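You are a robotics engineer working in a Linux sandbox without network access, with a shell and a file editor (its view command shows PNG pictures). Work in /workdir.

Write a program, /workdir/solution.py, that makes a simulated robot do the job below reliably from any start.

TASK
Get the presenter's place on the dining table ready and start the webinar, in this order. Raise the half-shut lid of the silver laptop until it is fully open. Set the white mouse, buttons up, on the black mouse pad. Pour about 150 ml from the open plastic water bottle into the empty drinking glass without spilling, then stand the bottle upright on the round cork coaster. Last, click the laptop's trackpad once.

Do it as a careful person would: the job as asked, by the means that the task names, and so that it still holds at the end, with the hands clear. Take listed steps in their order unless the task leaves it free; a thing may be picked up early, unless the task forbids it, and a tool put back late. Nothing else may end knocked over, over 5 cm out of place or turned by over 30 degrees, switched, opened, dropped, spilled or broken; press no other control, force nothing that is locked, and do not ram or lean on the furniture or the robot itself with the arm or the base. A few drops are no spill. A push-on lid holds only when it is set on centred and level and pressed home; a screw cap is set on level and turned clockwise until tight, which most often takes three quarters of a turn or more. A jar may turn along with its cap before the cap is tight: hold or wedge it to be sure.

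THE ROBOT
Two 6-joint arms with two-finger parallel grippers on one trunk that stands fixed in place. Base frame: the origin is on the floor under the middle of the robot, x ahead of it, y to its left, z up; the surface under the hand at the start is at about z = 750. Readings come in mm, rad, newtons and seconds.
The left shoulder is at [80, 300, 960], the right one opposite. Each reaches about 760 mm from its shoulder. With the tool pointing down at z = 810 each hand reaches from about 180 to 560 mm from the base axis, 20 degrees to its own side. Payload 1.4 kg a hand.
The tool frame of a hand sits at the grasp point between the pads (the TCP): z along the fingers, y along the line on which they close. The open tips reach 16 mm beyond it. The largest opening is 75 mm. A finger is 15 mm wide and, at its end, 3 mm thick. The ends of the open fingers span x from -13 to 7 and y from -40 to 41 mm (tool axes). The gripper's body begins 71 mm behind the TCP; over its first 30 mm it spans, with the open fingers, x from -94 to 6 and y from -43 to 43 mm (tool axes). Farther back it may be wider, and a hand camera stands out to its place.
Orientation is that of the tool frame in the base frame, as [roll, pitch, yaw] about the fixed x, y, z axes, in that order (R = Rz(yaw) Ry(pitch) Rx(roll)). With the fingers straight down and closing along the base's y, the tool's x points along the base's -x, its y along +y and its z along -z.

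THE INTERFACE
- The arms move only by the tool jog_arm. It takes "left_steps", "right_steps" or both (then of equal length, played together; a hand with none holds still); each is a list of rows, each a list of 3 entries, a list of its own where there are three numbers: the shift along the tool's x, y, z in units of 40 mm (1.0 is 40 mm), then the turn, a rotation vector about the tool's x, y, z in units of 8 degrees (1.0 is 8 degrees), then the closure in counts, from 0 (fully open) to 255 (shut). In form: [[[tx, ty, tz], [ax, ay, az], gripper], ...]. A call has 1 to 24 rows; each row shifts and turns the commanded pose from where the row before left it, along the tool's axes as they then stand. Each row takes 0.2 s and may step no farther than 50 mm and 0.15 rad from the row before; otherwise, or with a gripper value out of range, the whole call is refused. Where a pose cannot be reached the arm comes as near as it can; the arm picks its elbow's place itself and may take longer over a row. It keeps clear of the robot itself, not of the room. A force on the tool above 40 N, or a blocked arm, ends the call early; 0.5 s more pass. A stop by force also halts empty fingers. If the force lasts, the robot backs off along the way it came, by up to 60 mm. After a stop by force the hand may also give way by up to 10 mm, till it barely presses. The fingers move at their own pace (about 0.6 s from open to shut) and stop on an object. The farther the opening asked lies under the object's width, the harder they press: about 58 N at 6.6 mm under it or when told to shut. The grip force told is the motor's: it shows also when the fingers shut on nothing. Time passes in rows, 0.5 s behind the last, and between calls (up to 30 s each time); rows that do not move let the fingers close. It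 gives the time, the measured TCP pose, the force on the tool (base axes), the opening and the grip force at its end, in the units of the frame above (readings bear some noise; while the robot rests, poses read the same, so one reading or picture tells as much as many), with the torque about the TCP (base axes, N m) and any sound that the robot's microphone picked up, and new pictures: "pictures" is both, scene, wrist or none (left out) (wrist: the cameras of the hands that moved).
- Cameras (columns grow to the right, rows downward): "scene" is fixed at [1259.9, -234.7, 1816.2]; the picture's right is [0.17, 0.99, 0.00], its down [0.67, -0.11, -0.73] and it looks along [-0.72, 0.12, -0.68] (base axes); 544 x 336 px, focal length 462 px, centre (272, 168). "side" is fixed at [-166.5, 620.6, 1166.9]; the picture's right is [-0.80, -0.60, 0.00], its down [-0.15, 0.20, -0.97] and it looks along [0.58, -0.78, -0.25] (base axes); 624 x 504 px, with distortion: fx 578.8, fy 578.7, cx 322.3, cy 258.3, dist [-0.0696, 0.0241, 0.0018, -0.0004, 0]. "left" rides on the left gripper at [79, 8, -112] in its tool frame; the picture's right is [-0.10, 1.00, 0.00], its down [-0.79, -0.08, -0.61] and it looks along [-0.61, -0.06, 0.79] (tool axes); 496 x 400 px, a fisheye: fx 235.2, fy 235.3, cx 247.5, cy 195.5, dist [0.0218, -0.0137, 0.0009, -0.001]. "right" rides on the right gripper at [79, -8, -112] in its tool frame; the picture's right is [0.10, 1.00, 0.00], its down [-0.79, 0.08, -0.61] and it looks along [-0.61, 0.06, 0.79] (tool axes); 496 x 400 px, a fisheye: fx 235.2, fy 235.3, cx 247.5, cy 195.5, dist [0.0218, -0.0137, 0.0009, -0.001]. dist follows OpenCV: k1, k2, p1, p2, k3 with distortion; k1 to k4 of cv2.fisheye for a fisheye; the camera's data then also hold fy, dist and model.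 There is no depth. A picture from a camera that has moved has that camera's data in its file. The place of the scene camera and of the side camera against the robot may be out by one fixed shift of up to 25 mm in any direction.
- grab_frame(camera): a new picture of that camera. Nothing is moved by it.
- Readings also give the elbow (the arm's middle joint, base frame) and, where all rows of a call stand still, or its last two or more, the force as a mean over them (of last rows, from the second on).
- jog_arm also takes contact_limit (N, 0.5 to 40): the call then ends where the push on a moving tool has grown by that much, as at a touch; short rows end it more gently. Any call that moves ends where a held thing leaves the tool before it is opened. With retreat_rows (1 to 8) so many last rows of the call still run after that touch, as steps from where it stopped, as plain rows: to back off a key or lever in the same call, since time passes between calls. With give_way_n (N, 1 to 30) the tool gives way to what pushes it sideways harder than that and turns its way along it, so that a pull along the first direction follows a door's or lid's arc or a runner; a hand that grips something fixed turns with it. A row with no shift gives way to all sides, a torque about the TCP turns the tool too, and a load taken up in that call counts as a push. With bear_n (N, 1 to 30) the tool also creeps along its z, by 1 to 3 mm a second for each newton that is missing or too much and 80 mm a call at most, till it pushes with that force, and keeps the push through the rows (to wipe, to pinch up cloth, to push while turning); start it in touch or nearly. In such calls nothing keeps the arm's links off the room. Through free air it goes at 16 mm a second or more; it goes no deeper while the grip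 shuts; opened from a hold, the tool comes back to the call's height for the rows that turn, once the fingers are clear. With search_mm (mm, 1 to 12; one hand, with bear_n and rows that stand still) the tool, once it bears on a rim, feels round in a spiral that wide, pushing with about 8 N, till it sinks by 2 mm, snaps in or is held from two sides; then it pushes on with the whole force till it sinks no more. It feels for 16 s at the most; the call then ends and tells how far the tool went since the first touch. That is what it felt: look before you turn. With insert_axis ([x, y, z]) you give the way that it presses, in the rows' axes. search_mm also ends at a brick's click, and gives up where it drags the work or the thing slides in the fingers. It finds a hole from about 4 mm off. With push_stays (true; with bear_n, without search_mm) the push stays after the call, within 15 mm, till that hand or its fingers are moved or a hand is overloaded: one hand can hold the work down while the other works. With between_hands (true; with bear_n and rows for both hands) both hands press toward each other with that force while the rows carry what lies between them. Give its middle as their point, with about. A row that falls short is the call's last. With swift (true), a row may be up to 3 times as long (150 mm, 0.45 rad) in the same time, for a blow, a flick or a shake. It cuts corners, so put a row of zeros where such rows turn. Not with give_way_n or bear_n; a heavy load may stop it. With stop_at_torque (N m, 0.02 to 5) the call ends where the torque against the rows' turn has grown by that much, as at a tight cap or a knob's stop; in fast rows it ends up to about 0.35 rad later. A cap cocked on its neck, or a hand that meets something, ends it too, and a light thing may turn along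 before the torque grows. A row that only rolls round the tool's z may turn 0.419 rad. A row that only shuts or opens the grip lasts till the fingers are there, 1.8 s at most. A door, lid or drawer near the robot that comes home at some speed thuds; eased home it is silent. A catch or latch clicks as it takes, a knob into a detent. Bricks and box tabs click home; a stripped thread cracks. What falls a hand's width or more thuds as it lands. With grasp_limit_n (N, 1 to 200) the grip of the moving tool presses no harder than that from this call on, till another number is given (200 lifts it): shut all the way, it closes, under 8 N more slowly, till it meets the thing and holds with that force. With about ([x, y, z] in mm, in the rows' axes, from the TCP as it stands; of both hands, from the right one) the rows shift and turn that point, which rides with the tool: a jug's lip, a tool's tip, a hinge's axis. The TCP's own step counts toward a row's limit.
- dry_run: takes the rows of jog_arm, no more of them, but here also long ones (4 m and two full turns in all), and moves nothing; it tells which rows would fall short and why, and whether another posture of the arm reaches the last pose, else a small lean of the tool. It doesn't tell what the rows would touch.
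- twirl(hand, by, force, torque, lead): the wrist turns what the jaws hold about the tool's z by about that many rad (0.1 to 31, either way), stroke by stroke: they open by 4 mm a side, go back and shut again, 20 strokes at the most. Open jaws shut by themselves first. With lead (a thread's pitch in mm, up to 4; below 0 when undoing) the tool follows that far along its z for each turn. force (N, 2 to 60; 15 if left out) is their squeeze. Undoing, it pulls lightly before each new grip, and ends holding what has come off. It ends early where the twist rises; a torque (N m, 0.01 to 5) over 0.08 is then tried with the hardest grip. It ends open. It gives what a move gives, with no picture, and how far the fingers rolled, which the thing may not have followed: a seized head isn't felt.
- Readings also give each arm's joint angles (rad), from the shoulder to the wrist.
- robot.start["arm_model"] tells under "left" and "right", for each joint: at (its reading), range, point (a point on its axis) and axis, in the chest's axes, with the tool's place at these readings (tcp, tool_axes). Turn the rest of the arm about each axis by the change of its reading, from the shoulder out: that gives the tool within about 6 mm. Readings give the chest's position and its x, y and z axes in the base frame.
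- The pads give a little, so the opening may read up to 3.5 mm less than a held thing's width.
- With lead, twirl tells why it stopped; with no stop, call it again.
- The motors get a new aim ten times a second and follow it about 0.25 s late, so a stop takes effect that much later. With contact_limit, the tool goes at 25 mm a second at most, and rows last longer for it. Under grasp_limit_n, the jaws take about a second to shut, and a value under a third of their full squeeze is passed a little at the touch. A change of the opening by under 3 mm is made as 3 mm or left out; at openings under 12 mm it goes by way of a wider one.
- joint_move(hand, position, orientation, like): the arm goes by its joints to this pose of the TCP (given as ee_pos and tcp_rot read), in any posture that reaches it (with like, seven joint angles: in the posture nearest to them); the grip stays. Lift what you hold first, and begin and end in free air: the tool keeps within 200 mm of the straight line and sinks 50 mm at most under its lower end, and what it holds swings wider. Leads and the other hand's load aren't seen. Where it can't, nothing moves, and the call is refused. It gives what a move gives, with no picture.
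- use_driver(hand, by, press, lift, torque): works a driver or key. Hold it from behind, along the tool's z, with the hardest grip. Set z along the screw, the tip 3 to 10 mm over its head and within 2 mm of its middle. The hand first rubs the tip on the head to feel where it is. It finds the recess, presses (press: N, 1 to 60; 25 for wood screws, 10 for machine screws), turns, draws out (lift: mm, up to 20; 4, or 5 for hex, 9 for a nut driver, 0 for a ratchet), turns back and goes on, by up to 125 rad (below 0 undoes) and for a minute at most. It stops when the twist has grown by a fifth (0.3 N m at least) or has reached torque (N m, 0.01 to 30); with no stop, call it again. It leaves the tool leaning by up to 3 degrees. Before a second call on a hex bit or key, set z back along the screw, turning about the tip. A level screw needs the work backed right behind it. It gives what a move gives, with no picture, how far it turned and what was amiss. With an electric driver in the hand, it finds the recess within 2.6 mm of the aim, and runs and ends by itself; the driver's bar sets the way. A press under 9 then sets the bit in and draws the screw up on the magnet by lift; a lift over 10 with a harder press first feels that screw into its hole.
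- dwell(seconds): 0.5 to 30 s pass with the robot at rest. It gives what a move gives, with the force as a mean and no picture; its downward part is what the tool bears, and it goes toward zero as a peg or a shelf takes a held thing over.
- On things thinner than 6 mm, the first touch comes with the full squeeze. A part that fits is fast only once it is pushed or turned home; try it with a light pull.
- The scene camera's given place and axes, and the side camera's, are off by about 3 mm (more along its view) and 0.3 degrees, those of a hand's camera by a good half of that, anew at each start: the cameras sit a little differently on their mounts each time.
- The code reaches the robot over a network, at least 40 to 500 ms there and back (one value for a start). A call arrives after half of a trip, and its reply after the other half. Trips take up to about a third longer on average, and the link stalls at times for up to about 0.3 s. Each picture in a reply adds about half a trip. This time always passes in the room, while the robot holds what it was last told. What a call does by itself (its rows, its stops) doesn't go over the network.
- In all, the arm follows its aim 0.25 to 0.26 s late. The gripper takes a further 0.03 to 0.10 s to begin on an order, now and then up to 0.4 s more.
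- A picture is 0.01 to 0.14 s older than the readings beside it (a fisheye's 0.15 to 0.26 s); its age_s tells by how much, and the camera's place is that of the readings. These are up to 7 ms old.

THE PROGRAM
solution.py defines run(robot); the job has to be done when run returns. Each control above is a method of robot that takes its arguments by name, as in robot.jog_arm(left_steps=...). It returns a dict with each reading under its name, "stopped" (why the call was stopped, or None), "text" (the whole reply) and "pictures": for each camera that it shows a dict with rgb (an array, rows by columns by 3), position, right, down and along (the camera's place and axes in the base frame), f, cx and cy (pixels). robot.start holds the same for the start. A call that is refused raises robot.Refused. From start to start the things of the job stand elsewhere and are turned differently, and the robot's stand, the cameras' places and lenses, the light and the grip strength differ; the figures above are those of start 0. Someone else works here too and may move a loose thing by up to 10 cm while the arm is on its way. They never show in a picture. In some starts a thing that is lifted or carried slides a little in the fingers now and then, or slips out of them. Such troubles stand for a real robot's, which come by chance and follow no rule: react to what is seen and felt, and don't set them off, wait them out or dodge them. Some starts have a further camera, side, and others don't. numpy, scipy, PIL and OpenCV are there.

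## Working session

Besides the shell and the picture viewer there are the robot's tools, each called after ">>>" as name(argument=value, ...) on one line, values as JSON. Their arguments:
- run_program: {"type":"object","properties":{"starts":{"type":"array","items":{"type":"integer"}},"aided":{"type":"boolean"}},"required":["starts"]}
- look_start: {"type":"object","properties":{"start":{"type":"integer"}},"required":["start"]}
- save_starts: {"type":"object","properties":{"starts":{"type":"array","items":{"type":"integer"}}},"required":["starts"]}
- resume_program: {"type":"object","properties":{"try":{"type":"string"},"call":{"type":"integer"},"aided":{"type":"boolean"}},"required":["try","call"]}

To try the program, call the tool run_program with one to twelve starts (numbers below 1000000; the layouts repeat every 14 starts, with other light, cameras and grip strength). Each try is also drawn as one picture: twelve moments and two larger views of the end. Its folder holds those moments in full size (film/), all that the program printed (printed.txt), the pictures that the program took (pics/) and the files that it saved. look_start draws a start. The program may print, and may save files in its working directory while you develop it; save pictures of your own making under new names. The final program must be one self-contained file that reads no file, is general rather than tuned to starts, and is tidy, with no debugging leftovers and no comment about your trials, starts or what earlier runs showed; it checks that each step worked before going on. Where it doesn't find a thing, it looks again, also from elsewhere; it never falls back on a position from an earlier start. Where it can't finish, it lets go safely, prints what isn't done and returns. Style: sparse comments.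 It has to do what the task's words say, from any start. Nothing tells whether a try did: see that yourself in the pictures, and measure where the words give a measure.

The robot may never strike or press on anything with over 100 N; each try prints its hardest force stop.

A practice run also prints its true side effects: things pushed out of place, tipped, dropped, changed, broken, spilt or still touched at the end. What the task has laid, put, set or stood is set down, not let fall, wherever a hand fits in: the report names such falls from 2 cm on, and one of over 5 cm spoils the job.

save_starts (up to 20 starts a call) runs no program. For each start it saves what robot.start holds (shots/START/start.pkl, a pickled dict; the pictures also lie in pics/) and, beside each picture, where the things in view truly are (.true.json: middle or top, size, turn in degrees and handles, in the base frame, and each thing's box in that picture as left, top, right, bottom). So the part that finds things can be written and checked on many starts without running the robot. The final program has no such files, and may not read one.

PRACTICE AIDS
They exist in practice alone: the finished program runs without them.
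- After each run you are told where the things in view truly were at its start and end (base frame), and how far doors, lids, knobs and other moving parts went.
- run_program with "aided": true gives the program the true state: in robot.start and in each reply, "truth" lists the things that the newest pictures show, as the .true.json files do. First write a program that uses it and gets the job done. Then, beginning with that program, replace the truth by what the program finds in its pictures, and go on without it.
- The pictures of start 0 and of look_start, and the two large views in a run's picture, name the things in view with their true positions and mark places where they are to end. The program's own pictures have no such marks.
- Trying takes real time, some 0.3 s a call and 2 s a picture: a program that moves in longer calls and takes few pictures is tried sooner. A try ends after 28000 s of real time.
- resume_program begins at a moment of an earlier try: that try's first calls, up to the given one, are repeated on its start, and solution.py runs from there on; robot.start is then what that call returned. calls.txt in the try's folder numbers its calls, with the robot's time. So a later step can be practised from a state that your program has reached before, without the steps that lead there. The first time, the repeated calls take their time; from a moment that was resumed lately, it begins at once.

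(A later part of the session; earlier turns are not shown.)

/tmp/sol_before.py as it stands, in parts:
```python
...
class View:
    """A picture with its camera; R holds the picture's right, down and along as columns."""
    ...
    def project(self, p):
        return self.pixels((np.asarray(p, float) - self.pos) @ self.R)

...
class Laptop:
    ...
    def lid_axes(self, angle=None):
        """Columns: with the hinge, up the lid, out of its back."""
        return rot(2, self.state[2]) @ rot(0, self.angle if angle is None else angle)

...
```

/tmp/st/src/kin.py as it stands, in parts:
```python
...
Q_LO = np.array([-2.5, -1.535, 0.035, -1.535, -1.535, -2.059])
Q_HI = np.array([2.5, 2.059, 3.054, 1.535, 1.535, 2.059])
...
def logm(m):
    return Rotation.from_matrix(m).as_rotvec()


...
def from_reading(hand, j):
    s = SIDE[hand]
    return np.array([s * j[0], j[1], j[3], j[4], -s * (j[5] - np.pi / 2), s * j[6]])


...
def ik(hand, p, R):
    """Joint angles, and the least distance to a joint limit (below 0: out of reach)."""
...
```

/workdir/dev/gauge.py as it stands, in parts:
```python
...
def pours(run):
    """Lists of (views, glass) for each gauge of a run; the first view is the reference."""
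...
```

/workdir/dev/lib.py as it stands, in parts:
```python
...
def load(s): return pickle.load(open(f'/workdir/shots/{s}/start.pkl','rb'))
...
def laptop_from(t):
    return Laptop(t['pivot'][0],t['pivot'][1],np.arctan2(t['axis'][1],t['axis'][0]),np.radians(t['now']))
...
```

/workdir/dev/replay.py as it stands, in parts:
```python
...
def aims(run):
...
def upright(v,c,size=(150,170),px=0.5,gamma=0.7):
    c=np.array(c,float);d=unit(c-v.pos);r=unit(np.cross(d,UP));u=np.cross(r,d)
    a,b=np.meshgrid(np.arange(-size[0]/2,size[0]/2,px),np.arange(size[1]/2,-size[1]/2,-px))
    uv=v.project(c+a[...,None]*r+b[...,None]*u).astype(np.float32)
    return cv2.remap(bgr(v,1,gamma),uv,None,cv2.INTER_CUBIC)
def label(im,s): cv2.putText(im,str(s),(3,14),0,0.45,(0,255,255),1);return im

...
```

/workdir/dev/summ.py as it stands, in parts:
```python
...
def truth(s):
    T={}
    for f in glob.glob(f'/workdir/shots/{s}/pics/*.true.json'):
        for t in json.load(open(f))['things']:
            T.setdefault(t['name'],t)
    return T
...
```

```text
truly, parts that move: laptop lid turns from 0 (shut) to 105 (open) degrees: 44.8 at the start, 44.8 to 107.5 on the way, 107.5 at the end; trackpad slides from 0 (shut) to 1 (open) mm: -0 at the start, -0 to 1 on the way, -0 at the end; right arrow key slides from 0 (shut) to 2 (open) mm: -0 at the start, -0 to -0 on the way, -0 at the end; delete key slides from 0 (shut) to 2 (open) mm: -0 at the start, -0 to -0 on the way, -0 at the end; right mouse button slides from 0 (shut) to 1 (open) mm: -0 at the start, -0 to -0 on the way, -0 at the end; mouse wheel turns from 0 (shut) to 360 (open) degrees: 0 at the start, 0 to 0 on the way, 0 at the end; left mouse button slides from 0 (shut) to 1 (open) mm: -0 at the start, -0 to -0 on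 the way, -0 at the end; clicker back button slides from 0 (shut) to 2 (open) mm: -0 at the start, -0 to -0 on the way, -0 at the end
All done, with about 153 ml in the glass.

start 117: the program ran to its end; ended at 364 s after 306 calls; force stops 0; side effects: none; picture: runs/028_start117/film.png
truly, at the start (base frame, mm): laptop lid middle [646.0, 111.0, 847.0], turned to 44.8 degrees (shut 0.0, open 105.0); computer mouse middle [334.0, -76.0, 764.0], turned 81.0 degrees; mouse pad middle [374.0, 202.0, 762.0], turned 0.0 degrees; water bottle middle [526.0, -135.0, 856.0], turned -86.0 degrees; drinking glass middle [353.0, -187.0, 805.0], turned -109.0 degrees; cork coaster middle [422.0, -397.0, 753.0], turned 100.0 degrees; trackpad middle [701.0, 209.0, 765.0], slid to -0.0 (shut 0.0, open 1.0); right arrow key middle [556.0, 215.0, 764.0], slid to -0.0 (shut 0.0, open 2.0); right shift key middle [557.0, 192.0, 764.0], slid to -0.0 (shut 0.0, open 2.0); down arrow key middle [573.0, 205.0, 764.0], slid to -0.0 (shut 0.0, open 2.0); up arrow key middle [589.0, 196.0, 764.0], slid to -0.0 (shut 0.0, open 2.0); lid middle [600.0, -400.0, 756.0], turned 0.0 degrees; left mouse button middle [306.0, -87.0, 767.0], slid to -0.0 (shut 0.0, open 1.0); left arrow key middle [606.0, 187.0, 764.0], slid to -0.0 (shut 0.0, open 2.0); mouse wheel middle [309.0, -72.0, 768.0], turned to 0.0 degrees (shut 0.0, open 360.0); menu key middle [623.0, 177.0, 764.0], slid to -0.0 (shut 0.0, open 2.0)
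truly, at the end (base frame, mm): laptop lid middle [588.0, 9.0, 869.0], turned to 107.9 degrees (shut 0.0, open 105.0); computer mouse middle [364.0, 182.0, 768.0], turned 89.0 degrees; mouse pad middle [374.0, 202.0, 762.0], turned 0.0 degrees; water bottle middle [425.0, -397.0, 862.0], turned -112.0 degrees; drinking glass middle [353.0, -187.0, 805.0], turned -109.0 degrees; cork coaster middle [422.0, -397.0, 753.0], turned 100.0 degrees; trackpad middle [701.0, 207.0, 766.0], slid to -0.0 (shut 0.0, open 1.0); right mouse button middle [339.0, 198.0, 771.0], slid to -0.0 (shut 0.0, open 1.0); mouse wheel middle [338.0, 183.0, 772.0], turned to 0.0 degrees (shut 0.0, open 360.0); left mouse button middle [338.0, 167.0, 771.0], slid to -0.0 (shut 0.0, open 1.0); backslash key middle [527.0, 163.0, 765.0], slid to -0.0 (shut 0.0, open 2.0); power key middle [510.0, 132.0, 765.0], slid to -0.0 (shut 0.0, open 2.0); delete key middle [522.0, 144.0, 765.0], slid to -0.0 (shut 0.0, open 2.0); enter key middle [543.0, 176.0, 765.0], slid to -0.0 (shut 0.0, open 2.0); right shift key middle [557.0, 191.0, 765.0], slid to -0.0 (shut 0.0, open 2.0); right bracket key middle [544.0, 154.0, 765.0], slid to -0.0 (shut 0.0, open 2.0)
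truly, parts that move: laptop lid turns from 0 (shut) to 105 (open) degrees: 44.8 at the start, 44.8 to 107.9 on the way, 107.9 at the end; trackpad slides from 0 (shut) to 1 (open) mm: -0 at the start, -0 to 1 on the way, -0 at the end; right arrow key slides from 0 (shut) to 2 (open) mm: -0 at the start, -0 to -0 on the way, -0 at the end; right shift key slides from 0 (shut) to 2 (open) mm: -0 at the start, -0 to -0 on the way, -0 at the end; down arrow key slides from 0 (shut) to 2 (open) mm: -0 at the start, -0 to -0 on the way, -0 at the end; up arrow key slides from 0 (shut) to 2 (open) mm: -0 at the start, -0 to -0 on the way, -0 at the end; left mouse button slides from 0 (shut) to 1 (open) mm: -0 at the start, -0 to -0 on the way, -0 at the end; left arrow key slides from 0 (shut) to 2 (open) mm: -0 at the start, -0 to -0 on the way, -0 at the end
All done, with about 147 ml in the glass.

start 118: the program ran to its end; ended at 412 s after 323 calls; force stops 0; side effects: none; picture: runs/028_start118/film.png
truly, at the start (base frame, mm): laptop lid middle [596.0, 61.0, 847.0], turned to 44.8 degrees (shut 0.0, open 105.0); computer mouse middle [275.0, -92.0, 764.0], turned 54.0 degrees; mouse pad middle [324.0, 152.0, 762.0], turned 0.0 degrees; water bottle middle [556.0, -306.0, 856.0], turned 162.0 degrees; drinking glass middle [425.0, -151.0, 805.0], turned -88.0 degrees; cork coaster middle [310.0, -366.0, 753.0], turned -179.0 degrees; trackpad middle [651.0, 159.0, 765.0], slid to -0.0 (shut 0.0, open 1.0); right shift key middle [507.0, 142.0, 764.0], slid to -0.0 (shut 0.0, open 2.0); enter key middle [493.0, 128.0, 764.0], slid to -0.0 (shut 0.0, open 2.0); backslash key middle [478.0, 115.0, 764.0], slid to -0.0 (shut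 0.0, open 2.0); lid middle [550.0, -450.0, 756.0], turned 0.0 degrees; right bracket key middle [495.0, 105.0, 764.0], slid to -0.0 (shut 0.0, open 2.0); delete key middle [473.0, 95.0, 764.0], slid to -0.0 (shut 0.0, open 2.0); quote key middle [516.0, 115.0, 764.0], slid to -0.0 (shut 0.0, open 2.0); power key middle [460.0, 83.0, 764.0], slid to -0.0 (shut 0.0, open 2.0); left bracket key middle [511.0, 96.0, 764.0], slid to -0.0 (shut 0.0, open 2.0)
truly, at the end (base frame, mm): laptop lid middle [538.0, -41.0, 869.0], turned to 108.2 degrees (shut 0.0, open 105.0); computer mouse middle [314.0, 139.0, 768.0], turned 46.0 degrees; mouse pad middle [324.0, 152.0, 762.0], turned 0.0 degrees; water bottle middle [312.0, -369.0, 862.0], turned 73.0 degrees; drinking glass middle [425.0, -151.0, 805.0], turned -88.0 degrees; cork coaster middle [310.0, -366.0, 753.0], turned -179.0 degrees; trackpad middle [651.0, 157.0, 766.0], slid to -0.0 (shut 0.0, open 1.0); right mouse button middle [307.0, 169.0, 771.0], slid to -0.0 (shut 0.0, open 1.0); mouse wheel middle [296.0, 157.0, 772.0], turned to 0.0 degrees (shut 0.0, open 360.0); left mouse button middle [285.0, 146.0, 771.0], slid to -0.0 (shut 0.0, open 1.0); right arrow key middle [506.0, 163.0, 765.0], slid to -0.0 (shut 0.0, open 2.0); backslash key middle [477.0, 113.0, 765.0], slid to -0.0 (shut 0.0, open 2.0); enter key middle [493.0, 126.0, 765.0], slid to -0.0 (shut 0.0, open 2.0); right shift key middle [507.0, 141.0, 765.0], slid to -0.0 (shut 0.0, open 2.0); delete key middle [472.0, 94.0, 765.0], slid to -0.0 (shut 0.0, open 2.0); down arrow key middle [523.0, 154.0, 765.0], slid to -0.0 (shut 0.0, open 2.0)
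truly, parts that move: laptop lid turns from 0 (shut) to 105 (open) degrees: 44.8 at the start, 44.8 to 108.2 on the way, 108.2 at the end; trackpad slides from 0 (shut) to 1 (open) mm: -0 at the start, -0 to 1 on the way, -0 at the end; right shift key slides from 0 (shut) to 2 (open) mm: -0 at the start, -0 to -0 on the way, -0 at the end; enter key slides from 0 (shut) to 2 (open) mm: -0 at the start, -0 to -0 on the way, -0 at the end; backslash key slides from 0 (shut) to 2 (open) mm: -0 at the start, -0 to -0 on the way, -0 at the end; right bracket key slides from 0 (shut) to 2 (open) mm: -0 at the start, -0 to -0 on the way, -0 at the end; delete key slides from 0 (shut) to 2 (open) mm: -0 at the start, -0 to -0 on the way, -0 at the end; quote key slides from 0 (shut) to 2 (open) mm: -0 at the start, -0 to -0 on the way, -0 at the end
Trying anew to set the mouse on its pad: stopped in row 7 (left hand): the held thing left the tool; the commanded pose is now the measured one
All done, with about 150 ml in the glass.

start 119: the program ran to its end; ended at 446 s after 299 calls; force stops 0; side effects: none; picture: runs/028_start119/film.png
truly, at the start (base frame, mm): laptop lid middle [646.0, 161.0, 847.0], turned to 44.8 degrees (shut 0.0, open 105.0); computer mouse middle [383.0, 31.0, 764.0], turned 98.0 degrees; mouse pad middle [374.0, 252.0, 762.0], turned 0.0 degrees; water bottle middle [586.0, -198.0, 856.0], turned -85.0 degrees; drinking glass middle [465.0, -70.0, 805.0], turned 8.0 degrees; cork coaster middle [379.0, -219.0, 753.0], turned 177.0 degrees; trackpad middle [701.0, 259.0, 765.0], slid to -0.0 (shut 0.0, open 1.0); backslash key middle [528.0, 215.0, 764.0], slid to -0.0 (shut 0.0, open 2.0); delete key middle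 [523.0, 195.0, 764.0], slid to -0.0 (shut 0.0, open 2.0); enter key middle [543.0, 228.0, 764.0], slid to -0.0 (shut 0.0, open 2.0); right arrow key middle [556.0, 265.0, 764.0], slid to -0.0 (shut 0.0, open 2.0); right shift key middle [557.0, 242.0, 764.0], slid to -0.0 (shut 0.0, open 2.0); right bracket key middle [545.0, 205.0, 764.0], slid to -0.0 (shut 0.0, open 2.0); down arrow key middle [573.0, 255.0, 764.0], slid to -0.0 (shut 0.0, open 2.0); quote key middle [566.0, 215.0, 764.0], slid to -0.0 (shut 0.0, open 2.0); left bracket key middle [561.0, 196.0, 764.0], slid to -0.0 (shut 0.0, open 2.0)
truly, at the end (base frame, mm): laptop lid middle [589.0, 61.0, 869.0], turned to 107.1 degrees (shut 0.0, open 105.0); computer mouse middle [368.0, 233.0, 768.0], turned 90.0 degrees; mouse pad middle [374.0, 252.0, 762.0], turned 0.0 degrees; water bottle middle [378.0, -220.0, 862.0], turned -44.0 degrees; drinking glass middle [474.0, -69.0, 805.0], turned 19.0 degrees; cork coaster middle [379.0, -219.0, 753.0], turned 177.0 degrees; trackpad middle [701.0, 257.0, 766.0], slid to -0.0 (shut 0.0, open 1.0); right mouse button middle [342.0, 249.0, 771.0], slid to -0.0 (shut 0.0, open 1.0); left mouse button middle [342.0, 217.0, 771.0], slid to -0.0 (shut 0.0, open 1.0); backslash key middle [527.0, 214.0, 765.0], slid to -0.0 (shut 0.0, open 2.0); delete key middle [522.0, 195.0, 765.0], slid to -0.0 (shut 0.0, open 2.0); enter key middle [543.0, 227.0, 765.0], slid to -0.0 (shut 0.0, open 2.0); right arrow key middle [556.0, 264.0, 765.0], slid to -0.0 (shut 0.0, open 2.0); right bracket key middle [544.0, 204.0, 765.0], slid to -0.0 (shut 0.0, open 2.0); right shift key middle [557.0, 241.0, 765.0], slid to -0.0 (shut 0.0, open 2.0); equals key middle [543.0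, 183.0, 765.0], slid to -0.0 (shut 0.0, open 2.0)
truly, parts that move: laptop lid turns from 0 (shut) to 105 (open) degrees: 44.8 at the start, 44.8 to 107.1 on the way, 107.1 at the end; trackpad slides from 0 (shut) to 1 (open) mm: -0 at the start, -0 to 1 on the way, -0 at the end; backslash key slides from 0 (shut) to 2 (open) mm: -0 at the start, -0 to -0 on the way, -0 at the end; delete key slides from 0 (shut) to 2 (open) mm: -0 at the start, -0 to -0 on the way, -0 at the end; enter key slides from 0 (shut) to 2 (open) mm: -0 at the start, -0 to -0 on the way, -0 at the end; right arrow key slides from 0 (shut) to 2 (open) mm: -0 at the start, -0 to -0 on the way, -0 at the end; right shift key slides from 0 (shut) to 2 (open) mm: -0 at the start, -0 to -0 on the way, -0 at the end; right bracket key slides from 0 (shut) to 2 (open) mm: -0 at the start, -0 to -0 on the way, -0 at the end
Trying anew to pour the water: the glass is no longer in its place
Trying anew to stand the bottle on the coaster: the bottle is not over its place
All done, with about 161 ml in the glass.

start 120: the program ran to its end; ended at 361 s after 291 calls; force stops 0; side effects: none; picture: runs/028_start120/film.png
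truly, at the start (base frame, mm): laptop lid middle [596.0, 111.0, 847.0], turned to 44.8 degrees (shut 0.0, open 105.0); computer mouse middle [268.0, 0.0, 764.0], turned 167.0 degrees; mouse pad middle [324.0, 202.0, 762.0], turned 0.0 degrees; water bottle middle [574.0, -183.0, 856.0], turned -166.0 degrees; drinking glass middle [406.0, -123.0, 805.0], turned 131.0 degrees; cork coaster middle [384.0, -264.0, 753.0], turned 116.0 degrees; trackpad middle [651.0, 209.0, 765.0], slid to -0.0 (shut 0.0, open 1.0); right arrow key middle [506.0, 215.0, 764.0], slid to -0.0 (shut 0.0, open 2.0); right shift key middle [507.0, 192.0, 764.0], slid to -0.0 (shut 0.0, open 2.0); enter key middle [493.0, 178.0, 764.0], slid to -0.0 (shut 0.0, open 2.0); down arrow key middle [523.0, 205.0, 764.0], slid to -0.0 (shut 0.0, open 2.0); backslash key middle [478.0, 165.0, 764.0], slid to -0.0 (shut 0.0, open 2.0); delete key middle [473.0, 145.0, 764.0], slid to -0.0 (shut 0.0, open 2.0); right bracket key middle [495.0, 155.0, 764.0], slid to -0.0 (shut 0.0, open 2.0); up arrow key middle [539.0, 196.0, 764.0], slid to -0.0 (shut 0.0, open 2.0); lid middle [550.0, -400.0, 756.0], turned 0.0 degrees
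truly, at the end (base frame, mm): laptop lid middle [538.0, 10.0, 869.0], turned to 107.5 degrees (shut 0.0, open 105.0); computer mouse middle [320.0, 185.0, 768.0], turned -74.0 degrees; mouse pad middle [324.0, 202.0, 762.0], turned 0.0 degrees; water bottle middle [385.0, -265.0, 862.0], turned -133.0 degrees; drinking glass middle [406.0, -123.0, 805.0], turned 131.0 degrees; cork coaster middle [384.0, -264.0, 753.0], turned 116.0 degrees; trackpad middle [651.0, 207.0, 766.0], slid to -0.0 (shut 0.0, open 1.0); left mouse button middle [341.0, 207.0, 771.0], slid to -0.0 (shut 0.0, open 1.0); right mouse button middle [349.0, 177.0, 771.0], slid to -0.0 (shut 0.0, open 1.0); backslash key middle [477.0, 164.0, 765.0], slid to -0.0 (shut 0.0, open 2.0); power key middle [460.0, 132.0, 765.0], slid to -0.0 (shut 0.0, open 2.0); enter key middle [493.0, 177.0, 765.0], slid to -0.0 (shut 0.0, open 2.0); delete key middle [472.0, 145.0, 765.0], slid to -0.0 (shut 0.0, open 2.0); right shift key middle [507.0, 191.0, 765.0], slid to -0.0 (shut 0.0, open 2.0); right bracket key middle [494.0, 154.0, 765.0], slid to -0.0 (shut 0.0, open 2.0); down arrow key middle [523.0, 204.0, 765.0], slid to -0.0 (shut 0.0, open 2.0)
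truly, parts that move: laptop lid turns from 0 (shut) to 105 (open) degrees: 44.8 at the start, 44.8 to 107.5 on the way, 107.5 at the end; trackpad slides from 0 (shut) to 1 (open) mm: -0 at the start, -0 to 1 on the way, -0 at the end; right arrow key slides from 0 (shut) to 2 (open) mm: -0 at the start, -0 to -0 on the way, -0 at the end; right shift key slides from 0 (shut) to 2 (open) mm: -0 at the start, -0 to -0 on the way, -0 at the end; enter key slides from 0 (shut) to 2 (open) mm: -0 at the start, -0 to -0 on the way, -0 at the end; down arrow key slides from 0 (shut) to 2 (open) mm: -0 at the start, -0 to -0 on the way, -0 at the end; backslash key slides from 0 (shut) to 2 (open) mm: -0 at the start, -0 to -0 on the way, -0 at the end; delete key slides from 0 (shut) to 2 (open) mm: -0 at the start, -0 to -0 on the way, -0 at the end
All done, with about 153 ml in the glass.

start 121: the program ran to its end; ended at 410 s after 305 calls; force stops 0; side effects: none; picture: runs/028_start121/film.png
truly, at the start (base frame, mm): laptop lid middle [696.0, 111.0, 847.0], turned to 44.8 degrees (shut 0.0, open 105.0); computer mouse middle [427.0, -6.0, 764.0], turned -104.0 degrees; mouse pad middle [424.0, 202.0, 762.0], turned 0.0 degrees; water bottle middle [599.0, -141.0, 856.0], turned -99.0 degrees; drinking glass middle [402.0, -96.0, 805.0], turned 88.0 degrees; cork coaster middle [550.0, -287.0, 753.0], turned 76.0 degrees; trackpad middle [751.0, 209.0, 765.0], slid to -0.0 (shut 0.0, open 1.0); right arrow key middle [606.0, 215.0, 764.0], slid to -0.0 (shut 0.0, open 2.0); down arrow key middle [623.0, 205.0, 764.0], slid to -0.0 (shut 0.0, open 2.0); lid middle [650.0, -400.0, 756.0], turned 0.0 degrees; right mouse button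 middle [448.0, -27.0, 767.0], slid to -0.0 (shut 0.0, open 1.0); left mouse button middle [456.0, 3.0, 767.0], slid to -0.0 (shut 0.0, open 1.0); laptop middle [717.0, 149.0, 758.0], turned 151.0 degrees; slide clicker middle [650.0, -550.0, 759.0], turned 0.0 degrees; clicker back button middle [656.0, -550.0, 768.0], slid to -0.0 (shut 0.0, open 2.0); space key middle [732.0, 144.0, 764.0], slid to -0.0 (shut 0.0, open 2.0)
truly, at the end (base frame, mm): laptop lid middle [638.0, 9.0, 869.0], turned to 107.9 degrees (shut 0.0, open 105.0); computer mouse middle [416.0, 181.0, 768.0], turned -88.0 degrees; mouse pad middle [424.0, 202.0, 762.0], turned 0.0 degrees; water bottle middle [549.0, -288.0, 862.0], turned -114.0 degrees; drinking glass middle [402.0, -96.0, 805.0], turned 88.0 degrees; cork coaster middle [550.0, -287.0, 753.0], turned 76.0 degrees; trackpad middle [751.0, 207.0, 766.0], slid to -0.0 (shut 0.0, open 1.0); left mouse button middle [441.0, 198.0, 771.0], slid to -0.0 (shut 0.0, open 1.0); right mouse button middle [442.0, 167.0, 771.0], slid to -0.0 (shut 0.0, open 1.0)
truly, parts that move: laptop lid turns from 0 (shut) to 105 (open) degrees: 44.8 at the start, 44.8 to 107.9 on the way, 107.9 at the end; trackpad slides from 0 (shut) to 1 (open) mm: -0 at the start, -0 to 1 on the way, -0 at the end; right arrow key slides from 0 (shut) to 2 (open) mm: -0 at the start, -0 to -0 on the way, -0 at the end; down arrow key slides from 0 (shut) to 2 (open) mm: -0 at the start, -0 to -0 on the way, -0 at the end; right mouse button slides from 0 (shut) to 1 (open) mm: -0 at the start, -0 to -0 on the way, -0 at the end; left mouse button slides from 0 (shut) to 1 (open) mm: -0 at the start, -0 to -0 on the way, -0 at the end; clicker back button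 slides from 0 (shut) to 2 (open) mm: -0 at the start, -0 to -0 on the way, -0 at the end; space key slides from 0 (shut) to 2 (open) mm: -0 at the start, -0 to -0 on the way, -0 at the end
All done, with about 151 ml in the glass.
```

```bash
cd /workdir && export OMP_NUM_THREADS=1 OPENBLAS_NUM_THREADS=1 && python3 dev/verify.py '028_*'; grep -v update runs/028_start119/trace.txt | cut -c1-170 | sed -n 27,56p; grep update runs/028_start119/trace.txt | awk '{printf "%s:%s ",$1,$3}'; echo; echo; grep -v update runs/028_start112/trace.txt | cut -c1-170 | sed -n '/pour END/,/rank_presses/p';  echo; grep -v update runs/028_start114/trace.txt | cut -c1-170 | sed -n '/pour END/,/rank_presses/p'
```

```text
146 take ('right', 'bottle') gap 61.5 weigh 0.40 z 867 None [0s]
147 sight_grip 15.6 [108.1   7.7] tilt 7.6 load 0.40 [0s]
147 plan_pour [ 90. -60.] cost 8.6 eye [-115.6  227.6  146. ] [1s]
156 check () lap [602.  94.]; gla [461. -71.]; coa [ 376. -220.]; pad [368. 253.]; mou [364. 231.] [1s]
157 carry err [ 1.3 -1.8 -6. ] [1s]
162 check () lap [602.  94.]; gla [461. -71.]; coa [ 376. -220.]; pad [368. 253.]; mou [364. 231.] [1s]
167 check ('glass',) lap [602.  94.]; gla [459. -68.]; coa [ 376. -220.]; pad [368. 253.]; mou [364. 231.] [1s]
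172 check ('glass',) lap [602.  94.]; gla [461. -71.]; coa [ 376. -220.]; pad [368. 253.]; mou [364. 231.] [1s]
172 sight_grip 17.9 [104.8  15.3] tilt 42.8 load 0.44 [0s]
231 pour !! Again the glass is no longer in its place 
237 check ('coaster',) lap [602.  94.]; gla [461. -71.]; coa [ 377. -221.]; pad [368. 253.]; mou [364. 231.] [1s]
238 sight_grip 20.6 [107.6  20.9] tilt 5.2 load 0.35 [0s]
239 carry err [2.2 1.4 1.5] [0s]
243 check () lap [602.  94.]; gla [461. -71.]; coa [ 377. -221.]; pad [368. 253.]; mou [364. 231.] [1s]
243 sight_grip 15.8 [103.8  13. ] tilt 4.4 load 0.35 [1s]
247 set_down !! Again the bottle is not over its place 
247 stand_bottle !! Again the bottle is not over its place 
252 check ('coaster',) lap [602.  94.]; gla [461. -71.]; coa [ 376. -221.]; pad [368. 253.]; mou [364. 231.] [1s]
253 sight_grip 16.6 [102.8  12.1] tilt 6.8 load 0.35 [0s]
255 carry err [-1.1  1.8  2.3] [0s]
259 check () lap [602.  94.]; gla [461. -71.]; coa [ 376. -221.]; pad [368. 253.]; mou [364. 231.] [1s]
259 sight_grip 16.7 [107.9  15. ] tilt 0.2 load 0.33 [1s]
264 set_down [ 376.  -220.9  756. ] [0s]
268 check ('bottle',) lap [602.  94.]; gla [461. -71.]; coa [ 376. -221.]; pad [368. 253.]; mou [364. 231.]; bot [ 376. -221.] [1s]
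268 stand_bottle END t=390.5 [4s]
275 check ('laptop',) lap [603.  94.]; gla [461. -71.]; coa [ 376. -221.]; pad [368. 253.]; mou [364. 231.]; bot [ 376. -221.] [1s]
275 choose rank_presses['left', [694.83, 256.0, 766.0]] [1s]
281 check ('laptop',) lap [602.  94.]; gla [461. -71.]; coa [ 376. -221.]; pad [368. 253.]; mou [364. 231.]; bot [ 376. -221.] [1s]
287 check ('laptop',) lap [602.  94.]; gla [461. -71.]; coa [ 376. -221.]; pad [368. 253.]; mou [364. 231.]; bot [ 376. -221.] [1s]
293 reach ('left', 'laptop') err [0.  0.1 0.7] [2s]
175:9.0 177:9.0 179:9.0 181:9.0 183:9.0 185:9.0 187:9.0 189:9.0 191:9.0 193:9.0 195:9.0 197:9.0 199:9.0 201:9.0 203:9.0 205:9.0 207:9.0 209:17.0 211:28.0 213:36.5 215:42.5 217:47.0 219:49.0 221:52.5 223:56.5 225:60.5 227:65.0 229:!! 

244 pour END t=333.4 [14s]
251 check ('coaster',) lap [556.  -7.]; gla [ 279. -180.]; coa [ 366. -413.]; pad [324. 148.]; mou [313. 131.] [1s]
252 sight_grip 21.5 [103.2  13.5] tilt 3.8 load 0.30 [0s]
253 carry err [-1.1  4.5  2.1] [0s]
257 check () lap [556.  -7.]; gla [ 279. -180.]; coa [ 366. -413.]; pad [324. 148.]; mou [313. 131.] [1s]
257 sight_grip 21.7 [103.1  13. ] tilt 1.3 load 0.30 [1s]
267 set_down [ 365.9 -413.2  756. ] [0s]
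271 check !! Again the bottle has moved ('bottle',) lap [556.  -7.]; gla [ 279. -180.]; coa [ 366. -413.]; pad [324. 148.]; mou [313. 131.]; bot [ 358. -421.]
271 stand_bottle !! Again the bottle has moved 
278 check ('laptop',) lap [556.  -7.]; gla [ 279. -180.]; coa [ 366. -413.]; pad [324. 148.]; mou [313. 131.]; bot [ 358. -421.] [1s]
278 choose rank_presses['left', [648.8, 154.45, 766.0]] [1s]

251 pour END t=336.7 [16s]
257 check ('coaster',) lap [507.  93.]; gla [ 243. -152.]; coa [ 348. -338.]; pad [279. 251.]; mou [271. 235.] [1s]
258 sight_grip 22.1 [104.4  13. ] tilt 3.8 load 0.41 [0s]
263 check () lap [507.  93.]; gla [ 243. -152.]; coa [ 348. -338.]; pad [279. 251.]; mou [271. 235.] [1s]
264 carry err [ 3.5 -3.6 14.5] [1s]
268 check () lap [507.  93.]; gla [ 243. -152.]; coa [ 348. -338.]; pad [279. 251.]; mou [271. 235.] [1s]
268 sight_grip 20.2 [106.2  16.5] tilt 1.3 load 0.41 [1s]
272 set_down !! Again the bottle is not over its place 
272 stand_bottle !! Again the bottle is not over its place 
277 check ('coaster',) lap [507.  93.]; gla [ 243. -152.]; coa [ 347. -338.]; pad [279. 251.]; mou [271. 235.] [1s]
278 sight_grip 20.8 [105.3  15.6] tilt 0.3 load 0.41 [0s]
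280 carry err [ 1.8 -3.1  0. ] [0s]
284 check () lap [507.  93.]; gla [ 243. -152.]; coa [ 347. -338.]; pad [279. 251.]; mou [271. 235.] [1s]
284 sight_grip 21.3 [105.5  16.2] tilt 1.0 load 0.41 [1s]
294 set_down [ 347.5 -338.1  756. ] [0s]
298 check ('bottle',) lap [507.  93.]; gla [ 243. -152.]; coa [ 347. -338.]; pad [279. 251.]; mou [271. 235.]; bot [ 350. -335.] [1s]
298 stand_bottle END t=388.3 [4s]
305 check ('laptop',) lap [508.  93.]; gla [ 243. -152.]; coa [ 347. -338.]; pad [279. 251.]; mou [271. 235.]; bot [ 350. -335.] [1s]
305 choose rank_presses['left', [600.69, 253.93, 766.0]] [1s]
```

View /workdir/view/a.png

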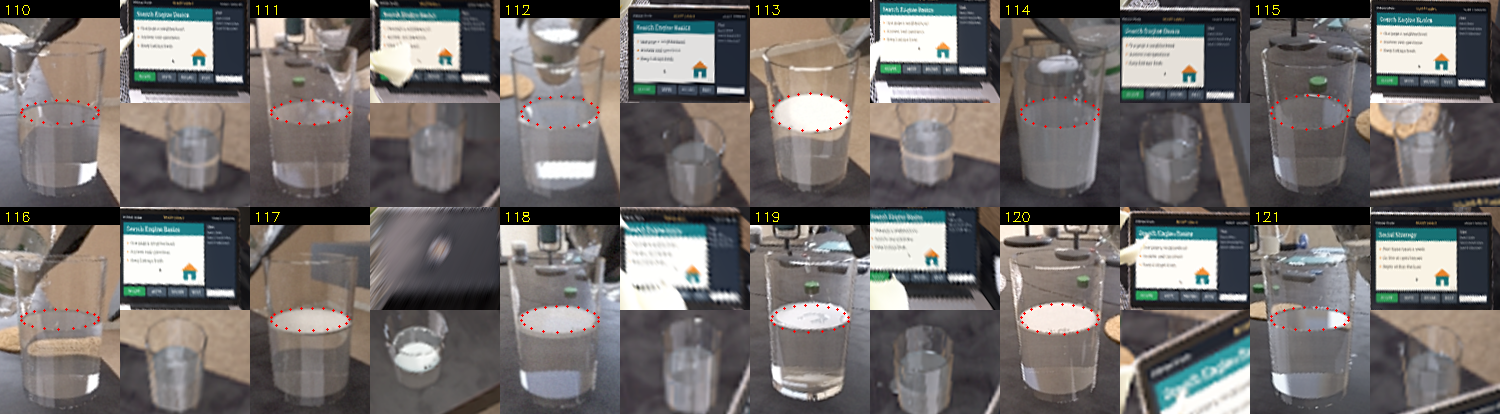

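```bash
cd /workdir && export OMP_NUM_THREADS=1 OPENBLAS_NUM_THREADS=1 && tail -9 runs/028_start121/trace.txt | cut -c1-200; grep -c HEARD runs/028_*/trace.txt | tr '\n' ' '; python3 - <<'E'
exec(open('/workdir/dev/gauge.py').read().split("if __name__")[0])
log=pickle.load(open('runs/028_start121/log.pkl','rb'))
for n in range(len(log)-7,len(log)): print(n,log[n][0],log[n][2].get('time_s'),log[n][2].get('heard'),log[n][2].get('left_ee_pos'),log[n][2].get('left_contact_force'),log[n][2].get('stopped'))
print([ (n,r.get('heard')) for n,(_,_,r) in enumerate(log) if r.get('heard')])
L=laptop_from(truth(121%14)['laptop lid']);ims=[]
def screen(v):
    a,b=np.meshgrid(np.linspace(-1,1,190)*185,np.linspace(250,0,130));ax=L.lid_axes(np.radians(107))
    return cv2.remap(bgr(v),v.project(L.hinge-a[...,None]*ax[:,0]+b[...,None]*ax[:,1]).astype(np.float32),None,cv2.INTER_CUBIC)
S=[(n,View(r['pictures']['scene'])) for n,(_,_,r) in enumerate(log) if 'scene' in r.get('pictures',{})]
for n,v in [S[7],S[12]]+S[-5:]: ims.append(label(screen(v),n))
top=np.hstack(ims)
V,glass=pours('028_start119')[0];log=pickle.load(open('runs/028_start119/log.pkl','rb'));v=View(log[229][2]['pictures']['left'],'left',np.zeros(6));v.pos,v.R,v.call=V[-1].pos,V[-1].R,229
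low=np.hstack([label(upright(v,glass+[0,0,85],(133,200),0.5),v.call) for v in [V[0],V[-8],V[-2],V[-1],v]])
cv2.imwrite('view/a.png',np.vstack([top,low]))
for n in range(216,234): print(n,log[n][0],log[n][2].get('time_s'),log[n][2].get('heard'),log[n][2].get('right_ee_pos'),log[n][2].get('right_finger_gap'),log[n][2].get('stopped'))
E
```

```text
271 check ('bottle',) lap [656.  42.]; gla [ 402. -101.]; coa [ 550. -289.]; pad [422. 200.]; mou [413. 179.]; bot [ 548. -288.] [1s]
271 stand_bottle END t=353.3 [4s]
278 check ('laptop',) lap [656.  42.]; gla [ 402. -101.]; coa [ 550. -289.]; pad [422. 200.]; mou [413. 179.]; bot [ 548. -288.] [1s]
278 choose rank_presses['left', [748.78, 203.51, 766.0]] [0s]
284 check ('laptop',) lap [658.  43.]; gla [ 402. -101.]; coa [ 550. -289.]; pad [422. 200.]; mou [413. 179.]; bot [ 548. -288.] [1s]
292 check ('laptop',) lap [656.  43.]; gla [ 402. -101.]; coa [ 550. -289.]; pad [422. 200.]; mou [413. 179.]; bot [ 548. -288.] [1s]
299 reach ('left', 'laptop') err [ 0.4  0.4 -0.9] [2s]
300 HEARD click
302 click END t=402.4 [4s]
runs/028_start110/trace.txt:1 runs/028_start111/trace.txt:1 runs/028_start112/trace.txt:1 runs/028_start113/trace.txt:1 runs/028_start114/trace.txt:1 runs/028_start115/trace.txt:1 runs/028_start116/trace.txt:1 runs/028_start117/trace.txt:1 runs/028_start118/trace.txt:1 runs/028_start119/trace.txt:1 runs/028_start120/trace.txt:1 runs/028_start121/trace.txt:1 299 jog_arm 395.1 None [751.0, 192.1, 832.7] [1.8, -0.5, 1.0] None
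300 jog_arm 398.1 click [732.7, 191.8, 791.5] [-0.8, 0.5, 7.4] None
301 jog_arm 399.9 None [739.2, 193.3, 804.9] [4.5, -2.5, -3.5] None
302 jog_arm 402.4 None [763.3, 189.5, 873.2] [-5.1, 2.0, -0.1] None
303 jog_arm 404.2 None [763.8, 189.9, 874.9] [-0.1, 1.0, -2.8] None
304 jog_arm 408.8 None [261.9, 324.1, 1070.6] [0.6, -0.7, 1.8] None
305 jog_arm 410.1 None [261.9, 324.1, 1070.6] [0.5, -1.1, 1.6] None
[(300, 'click')]
216 jog_arm 315.3 None [481.4, -193.7, 881.9] 61.5 None
217 grab_frame None None None None None
218 jog_arm 318.9 None [482.1, -192.4, 881.8] 61.5 None
219 grab_frame None None None None None
220 jog_arm 322.6 None [482.0, -192.8, 882.6] 61.5 None
221 grab_frame None None None None None
222 jog_arm 326.4 None [481.9, -193.5, 883.4] 61.5 None
223 grab_frame None None None None None
224 jog_arm 330.3 None [481.8, -194.3, 884.2] 61.5 None
225 grab_frame None None None None None
226 jog_arm 334.5 None [481.1, -195.1, 884.3] 61.5 None
227 grab_frame None None None None None
228 jog_arm 338.4 None [434.2, -222.4, 805.3] 61.2 None
229 grab_frame None None None None None
230 jog_arm 341.2 None [470.2, -165.6, 848.2] 61.2 None
231 jog_arm 345.9 None [483.1, -156.0, 895.8] 61.2 None
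232 jog_arm 347.4 None [483.1, -156.1, 895.7] 61.2 None
233 jog_arm 353.1 None [482.9, -155.9, 895.3] 61.2 None
```

View /workdir/view/a.png

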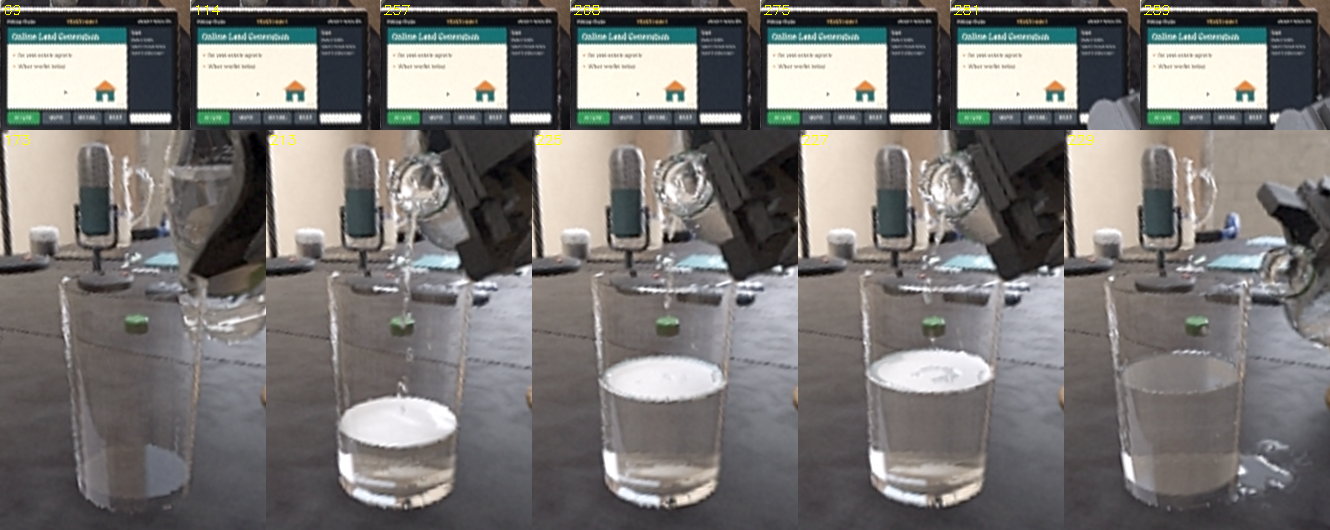

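```bash
cd /workdir && export OMP_NUM_THREADS=1 OPENBLAS_NUM_THREADS=1 && python3 - <<'E'
exec(open('/workdir/dev/replay.py').read())
A=aims('028_start119')
for n,h,aim,told,r,k in A:
    if h=='right' and 165<n<234 and (n>200 or n<176): print(n,len(k['right_steps']),'aim',ik(h,*aim)[0].round(2),'is',from_reading(h,r['right_joint angles']).round(2),(aim[0]-told[0]).round(),np.degrees(logm(aim[1]@told[1].T)).round())
print(Q_LO,Q_HI)
log=pickle.load(open('runs/028_start121/log.pkl','rb'));print(log[300][2]['text'][:330]);print(log[301][2]['text'][:200])
c=collections.Counter()
for f in glob.glob('runs/*/log.pkl'):
    if int(f[5:8])>=21 and int(f[5:8])<=24:
        for _,_,r in pickle.load(open(f,'rb')):
            if r.get('heard'): c[r['heard']]+=1
print(c)
E
cat src/kin.py | sed -n 30,109p; ls exp dev
```

```text
168 18 aim [ 0.44  0.21  2.4  -0.58 -0.21 -0.7 ] is [ 0.43  0.22  2.42 -0.51 -0.18 -0.68] [19.  4. 30.] [ 1. -6. -1.]
174 4 aim [ 0.44  0.27  2.33 -0.52 -0.27 -0.72] is [ 0.44  0.28  2.36 -0.45 -0.23 -0.7 ] [18.  4. 27.] [ 0. -6. -1.]
202 5 aim [ 0.54  0.43  2.28 -0.38 -0.64 -1.06] is [ 0.54  0.42  2.27 -0.43 -0.57 -1.  ] [ -8. -16.  -4.] [-7.  2. -1.]
204 7 aim [ 0.55  0.43  2.27 -0.33 -0.68 -1.09] is [ 0.55  0.42  2.26 -0.41 -0.61 -1.02] [-12. -20.  -8.] [-8.  4. -1.]
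206 8 aim [ 0.55  0.43  2.27 -0.3  -0.7  -1.12] is [ 0.56  0.42  2.25 -0.38 -0.63 -1.04] [-16. -25. -11.] [-10.   5.  -1.]
208 9 aim [ 0.55  0.44  2.27 -0.27 -0.74 -1.15] is [ 0.56  0.41  2.25 -0.37 -0.66 -1.07] [-18. -28. -16.] [-10.   7.  -1.]
210 9 aim [ 0.55  0.45  2.27 -0.26 -0.75 -1.17] is [ 0.56  0.41  2.24 -0.36 -0.68 -1.09] [-21. -29. -21.] [-11.   8.  -1.]
212 9 aim [ 0.55  0.46  2.27 -0.25 -0.76 -1.18] is [ 0.56  0.41  2.24 -0.36 -0.69 -1.11] [-23. -31. -26.] [-11.   9.  -1.]
214 9 aim [ 0.55  0.47  2.27 -0.24 -0.77 -1.19] is [ 0.57  0.42  2.24 -0.36 -0.7  -1.11] [-25. -33. -30.] [-12.  10.  -1.]
216 10 aim [ 0.55  0.48  2.27 -0.22 -0.77 -1.19] is [ 0.57  0.42  2.24 -0.36 -0.7  -1.12] [-28. -34. -34.] [-13.  11.  -1.]
218 11 aim [ 0.55  0.49  2.27 -0.21 -0.78 -1.2 ] is [ 0.57  0.42  2.23 -0.36 -0.71 -1.12] [-30. -37. -37.] [-14.  12.  -1.]
220 12 aim [ 0.55  0.49  2.27 -0.19 -0.78 -1.21] is [ 0.57  0.42  2.22 -0.34 -0.72 -1.12] [-33. -39. -39.] [-14.  13.  -1.]
222 12 aim [ 0.55  0.49  2.28 -0.19 -0.79 -1.22] is [ 0.57  0.42  2.23 -0.36 -0.72 -1.13] [-36. -41. -42.] [-15.  14.  -1.]
224 13 aim [ 0.55  0.49  2.28 -0.16 -0.79 -1.23] is [ 0.57  0.42  2.24 -0.36 -0.73 -1.14] [-38. -42. -46.] [-15.  15.  -1.]
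226 14 aim [ 0.55  0.5   2.28 -0.14 -0.78 -1.22] is [ 0.57  0.42  2.22 -0.33 -0.73 -1.14] [-41. -43. -49.] [-15.  15.  -1.]
228 13 aim [ 0.43  0.38  2.4  -0.29 -0.31 -0.8 ] is [ 0.44  0.39  2.39 -0.28 -0.36 -0.84] [-3.  6. -4.] [ 4.  1. -0.]
230 7 aim [ 0.45  0.3   2.35 -0.48 -0.21 -0.7 ] is [ 0.46  0.32  2.35 -0.44 -0.21 -0.68] [11. -1. 18.] [ 1. -4. -0.]
231 19 aim [ 0.22  0.28  2.51 -1.03  0.32 -0.11] is [ 0.22  0.28  2.52 -0.95  0.31 -0.12] [ 9.  2. 21.] [ 2. -5. -0.]
[-2.5   -1.535  0.035 -1.535 -1.535 -2.059] [2.5   2.059 3.054 1.535 1.535 2.059]
time_s: 398.1
left_ee_pos: [732.7, 191.8, 791.5]
left_tcp_rot: [2.16, 0.428, 1.691]
left_contact_force: [-0.8, 0.5, 7.4]
left_wrist_torque: [0.03, 0.1, -0.01]
left_finger_gap: 0.0
left_grasp_force: 0.1
left_joint angles: [0.232, 1.204, 0.0, 1.117, -0.218, 1.641, -1.028]
left_elbow: [318.9, 238.8, 1055.0]
right_ee_pos: [259.1, -3
time_s: 399.9
left_ee_pos: [739.2, 193.3, 804.9]
left_tcp_rot: [2.108, 0.436, 1.673]
left_contact_force: [4.5, -2.5, -3.5]
left_wrist_torque: [0.01, -0.02, 0.05]
left_finger_gap: 0.0
left_grasp_force:
Counter({'click': 192, 'click, click': 2})

def logm(m):
    return Rotation.from_matrix(m).as_rotvec()


def arm_base(hand):
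    return np.array([60.0, -300.0 * SIDE[hand], 960.0])


def from_reading(hand, j):
    s = SIDE[hand]
    return np.array([s * j[0], j[1], j[3], j[4], -s * (j[5] - np.pi / 2), s * j[6]])


def to_reading(hand, q):
    s = SIDE[hand]
    return [s * q[0], q[1], 0.0, q[2], q[3], np.pi / 2 - s * q[4], s * q[5]]


def chain(hand, q):
    """Shoulder, elbow, wrist pitch joint, wrist centre, TCP and the tool's axes."""
    q = np.asarray(q, float)
    yaw = rot(2, q[..., 0])
    r2 = yaw @ rot(1, q[..., 1])
    r3 = r2 @ rot(1, q[..., 2] - np.pi / 2)
    r4 = r3 @ rot(1, q[..., 3])
    R = r4 @ rot(2, q[..., 4]) @ rot(0, q[..., 5]) @ R_ZERO
    shoulder = arm_base(hand) + 20 * yaw[..., 0]
    elbow = shoulder + UPPER * r2[..., 2]
    pitch = elbow + FORE * r3[..., 0] + FORE_UP * r3[..., 2]
    wrist = pitch + WRIST * r4[..., 0]
    return shoulder, elbow, pitch, wrist, wrist + R @ WRIST_TO_TCP, R


def fk(hand, q):
    return chain(hand, q)[4:]


def ik(hand, p, R):
    """Joint angles, and the least distance to a joint limit (below 0: out of reach)."""
    w = p - R @ WRIST_TO_TCP - arm_base(hand)
    a = np.arctan2(w[..., 1], w[..., 0])
    m = rot(2, -a) @ R @ R_ZERO.T
    b = np.arcsin(np.clip(m[..., 1, 0], -1, 1))
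    th = np.arctan2(-m[..., 2, 0], m[..., 0, 0])
    c = np.arctan2(-m[..., 1, 2], m[..., 1, 1])
    x = np.hypot(w[..., 0], w[..., 1]) - 20 - WRIST * np.cos(th)
    z = w[..., 2] + WRIST * np.sin(th)
    fore, d = np.hypot(FORE, FORE_UP), np.maximum(np.hypot(x, z), 1e-6)
    inner = np.arccos(np.clip((UPPER ** 2 + fore ** 2 - d ** 2) / (2 * UPPER * fore), -1, 1))
    lift = np.arccos(np.clip((UPPER ** 2 + d ** 2 - fore ** 2) / (2 * UPPER * d), -1, 1))
    q2 = np.arctan2(x, z) - lift
    q3 = np.pi - inner + np.arctan2(FORE_UP, FORE)
    q = np.stack([a, q2, q3, th - q2 - q3 + np.pi / 2, b, c], -1)
    margin = np.minimum(q - Q_LO, Q_HI - q).min(-1)
    return q, np.minimum(margin, (UPPER + fore - 4 - d) / 60)


def tool_axes(yaw, pitch, roll=0.0):
    """Fingers heading along yaw, pitch below the level, then rolled about themselves."""
    return rot(2, yaw) @ rot(1, pitch) @ rot(0, roll) @ R_ZERO


def joint_axes(hand, q):
    shoulder, elbow, pitch, wrist, _, R = chain(hand, q)
    level = rot(2, q[0])[:, 1]
    return (np.array([UP, level, level, level, np.cross(unit(wrist - pitch), level), R[:, 2]]),
            np.array([arm_base(hand), shoulder, elbow, pitch, wrist, wrist]))


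def gravity_torque(hand, q, load):
    shoulder, elbow, pitch, wrist, tcp, R = chain(hand, q)
    axes, points = joint_axes(hand, q)
    masses = [((shoulder + elbow) / 2, 1.47, 1), ((elbow + pitch) / 2, 0.98, 2), ((pitch + wrist) / 2, 0.46, 3),
              (wrist + 10 * R[:, 2], 0.35, 4), (wrist + R @ [8, 0, 70], 0.6, 5), (tcp, load, 5)]
    torque = np.zeros(6)
    for place, kg, last in masses:
        arm = place - points[:last + 1]
        torque[:last + 1] += (axes[:last + 1, 1] * arm[:, 0] - axes[:last + 1, 0] * arm[:, 1]) * kg * 9.81e-3
    return torque
dev:
a1.py
a10.py
a11.py
a12.py
a13.py
a14.py
a15.py
a16.py
a17.py
a18.py
a19.py
a2.py
a20.py
a21.py
a22.py
a23.py
a24.py
a25.py
a26.py
a3.py
a4.py
a5.py
a6.py
a7.py
a8.py
a9.py
all.sh
am.py
armov.py
b1.py
b1r.py
b2.py
b2r.py
b3.py
ba0.py
build.sh
checks.py
dump.py
f1.py
f2.py
f3.py
f4.py
f5.py
fit0.py
g2.py
g3.py
gauge.py
grip.py
grip2.py
h1.py
h2.py
ideal.py
lagmax.py
lay.py
lib.py
logwrap.py
m1.py
m2.py
mask.py
mkcache.py
mkchecks.py
mont.py
ov.py
replay.py
scr.py
see0.py
short.py
show.py
slides.py
stress.py
summ.py
t_cal.py
t_kin.py
t_plan.py
t_plan2.py
t_see.py
t_van.py
top.py
v1.py
verify.py
wheel.py
world_old.py

exp:
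_t.py
common.py
e1.py
e10.py
e11.py
e12.py
e2.py
e3.py
e4.py
e5.py
e6.py
e7.py
e8.py
e9.py
```

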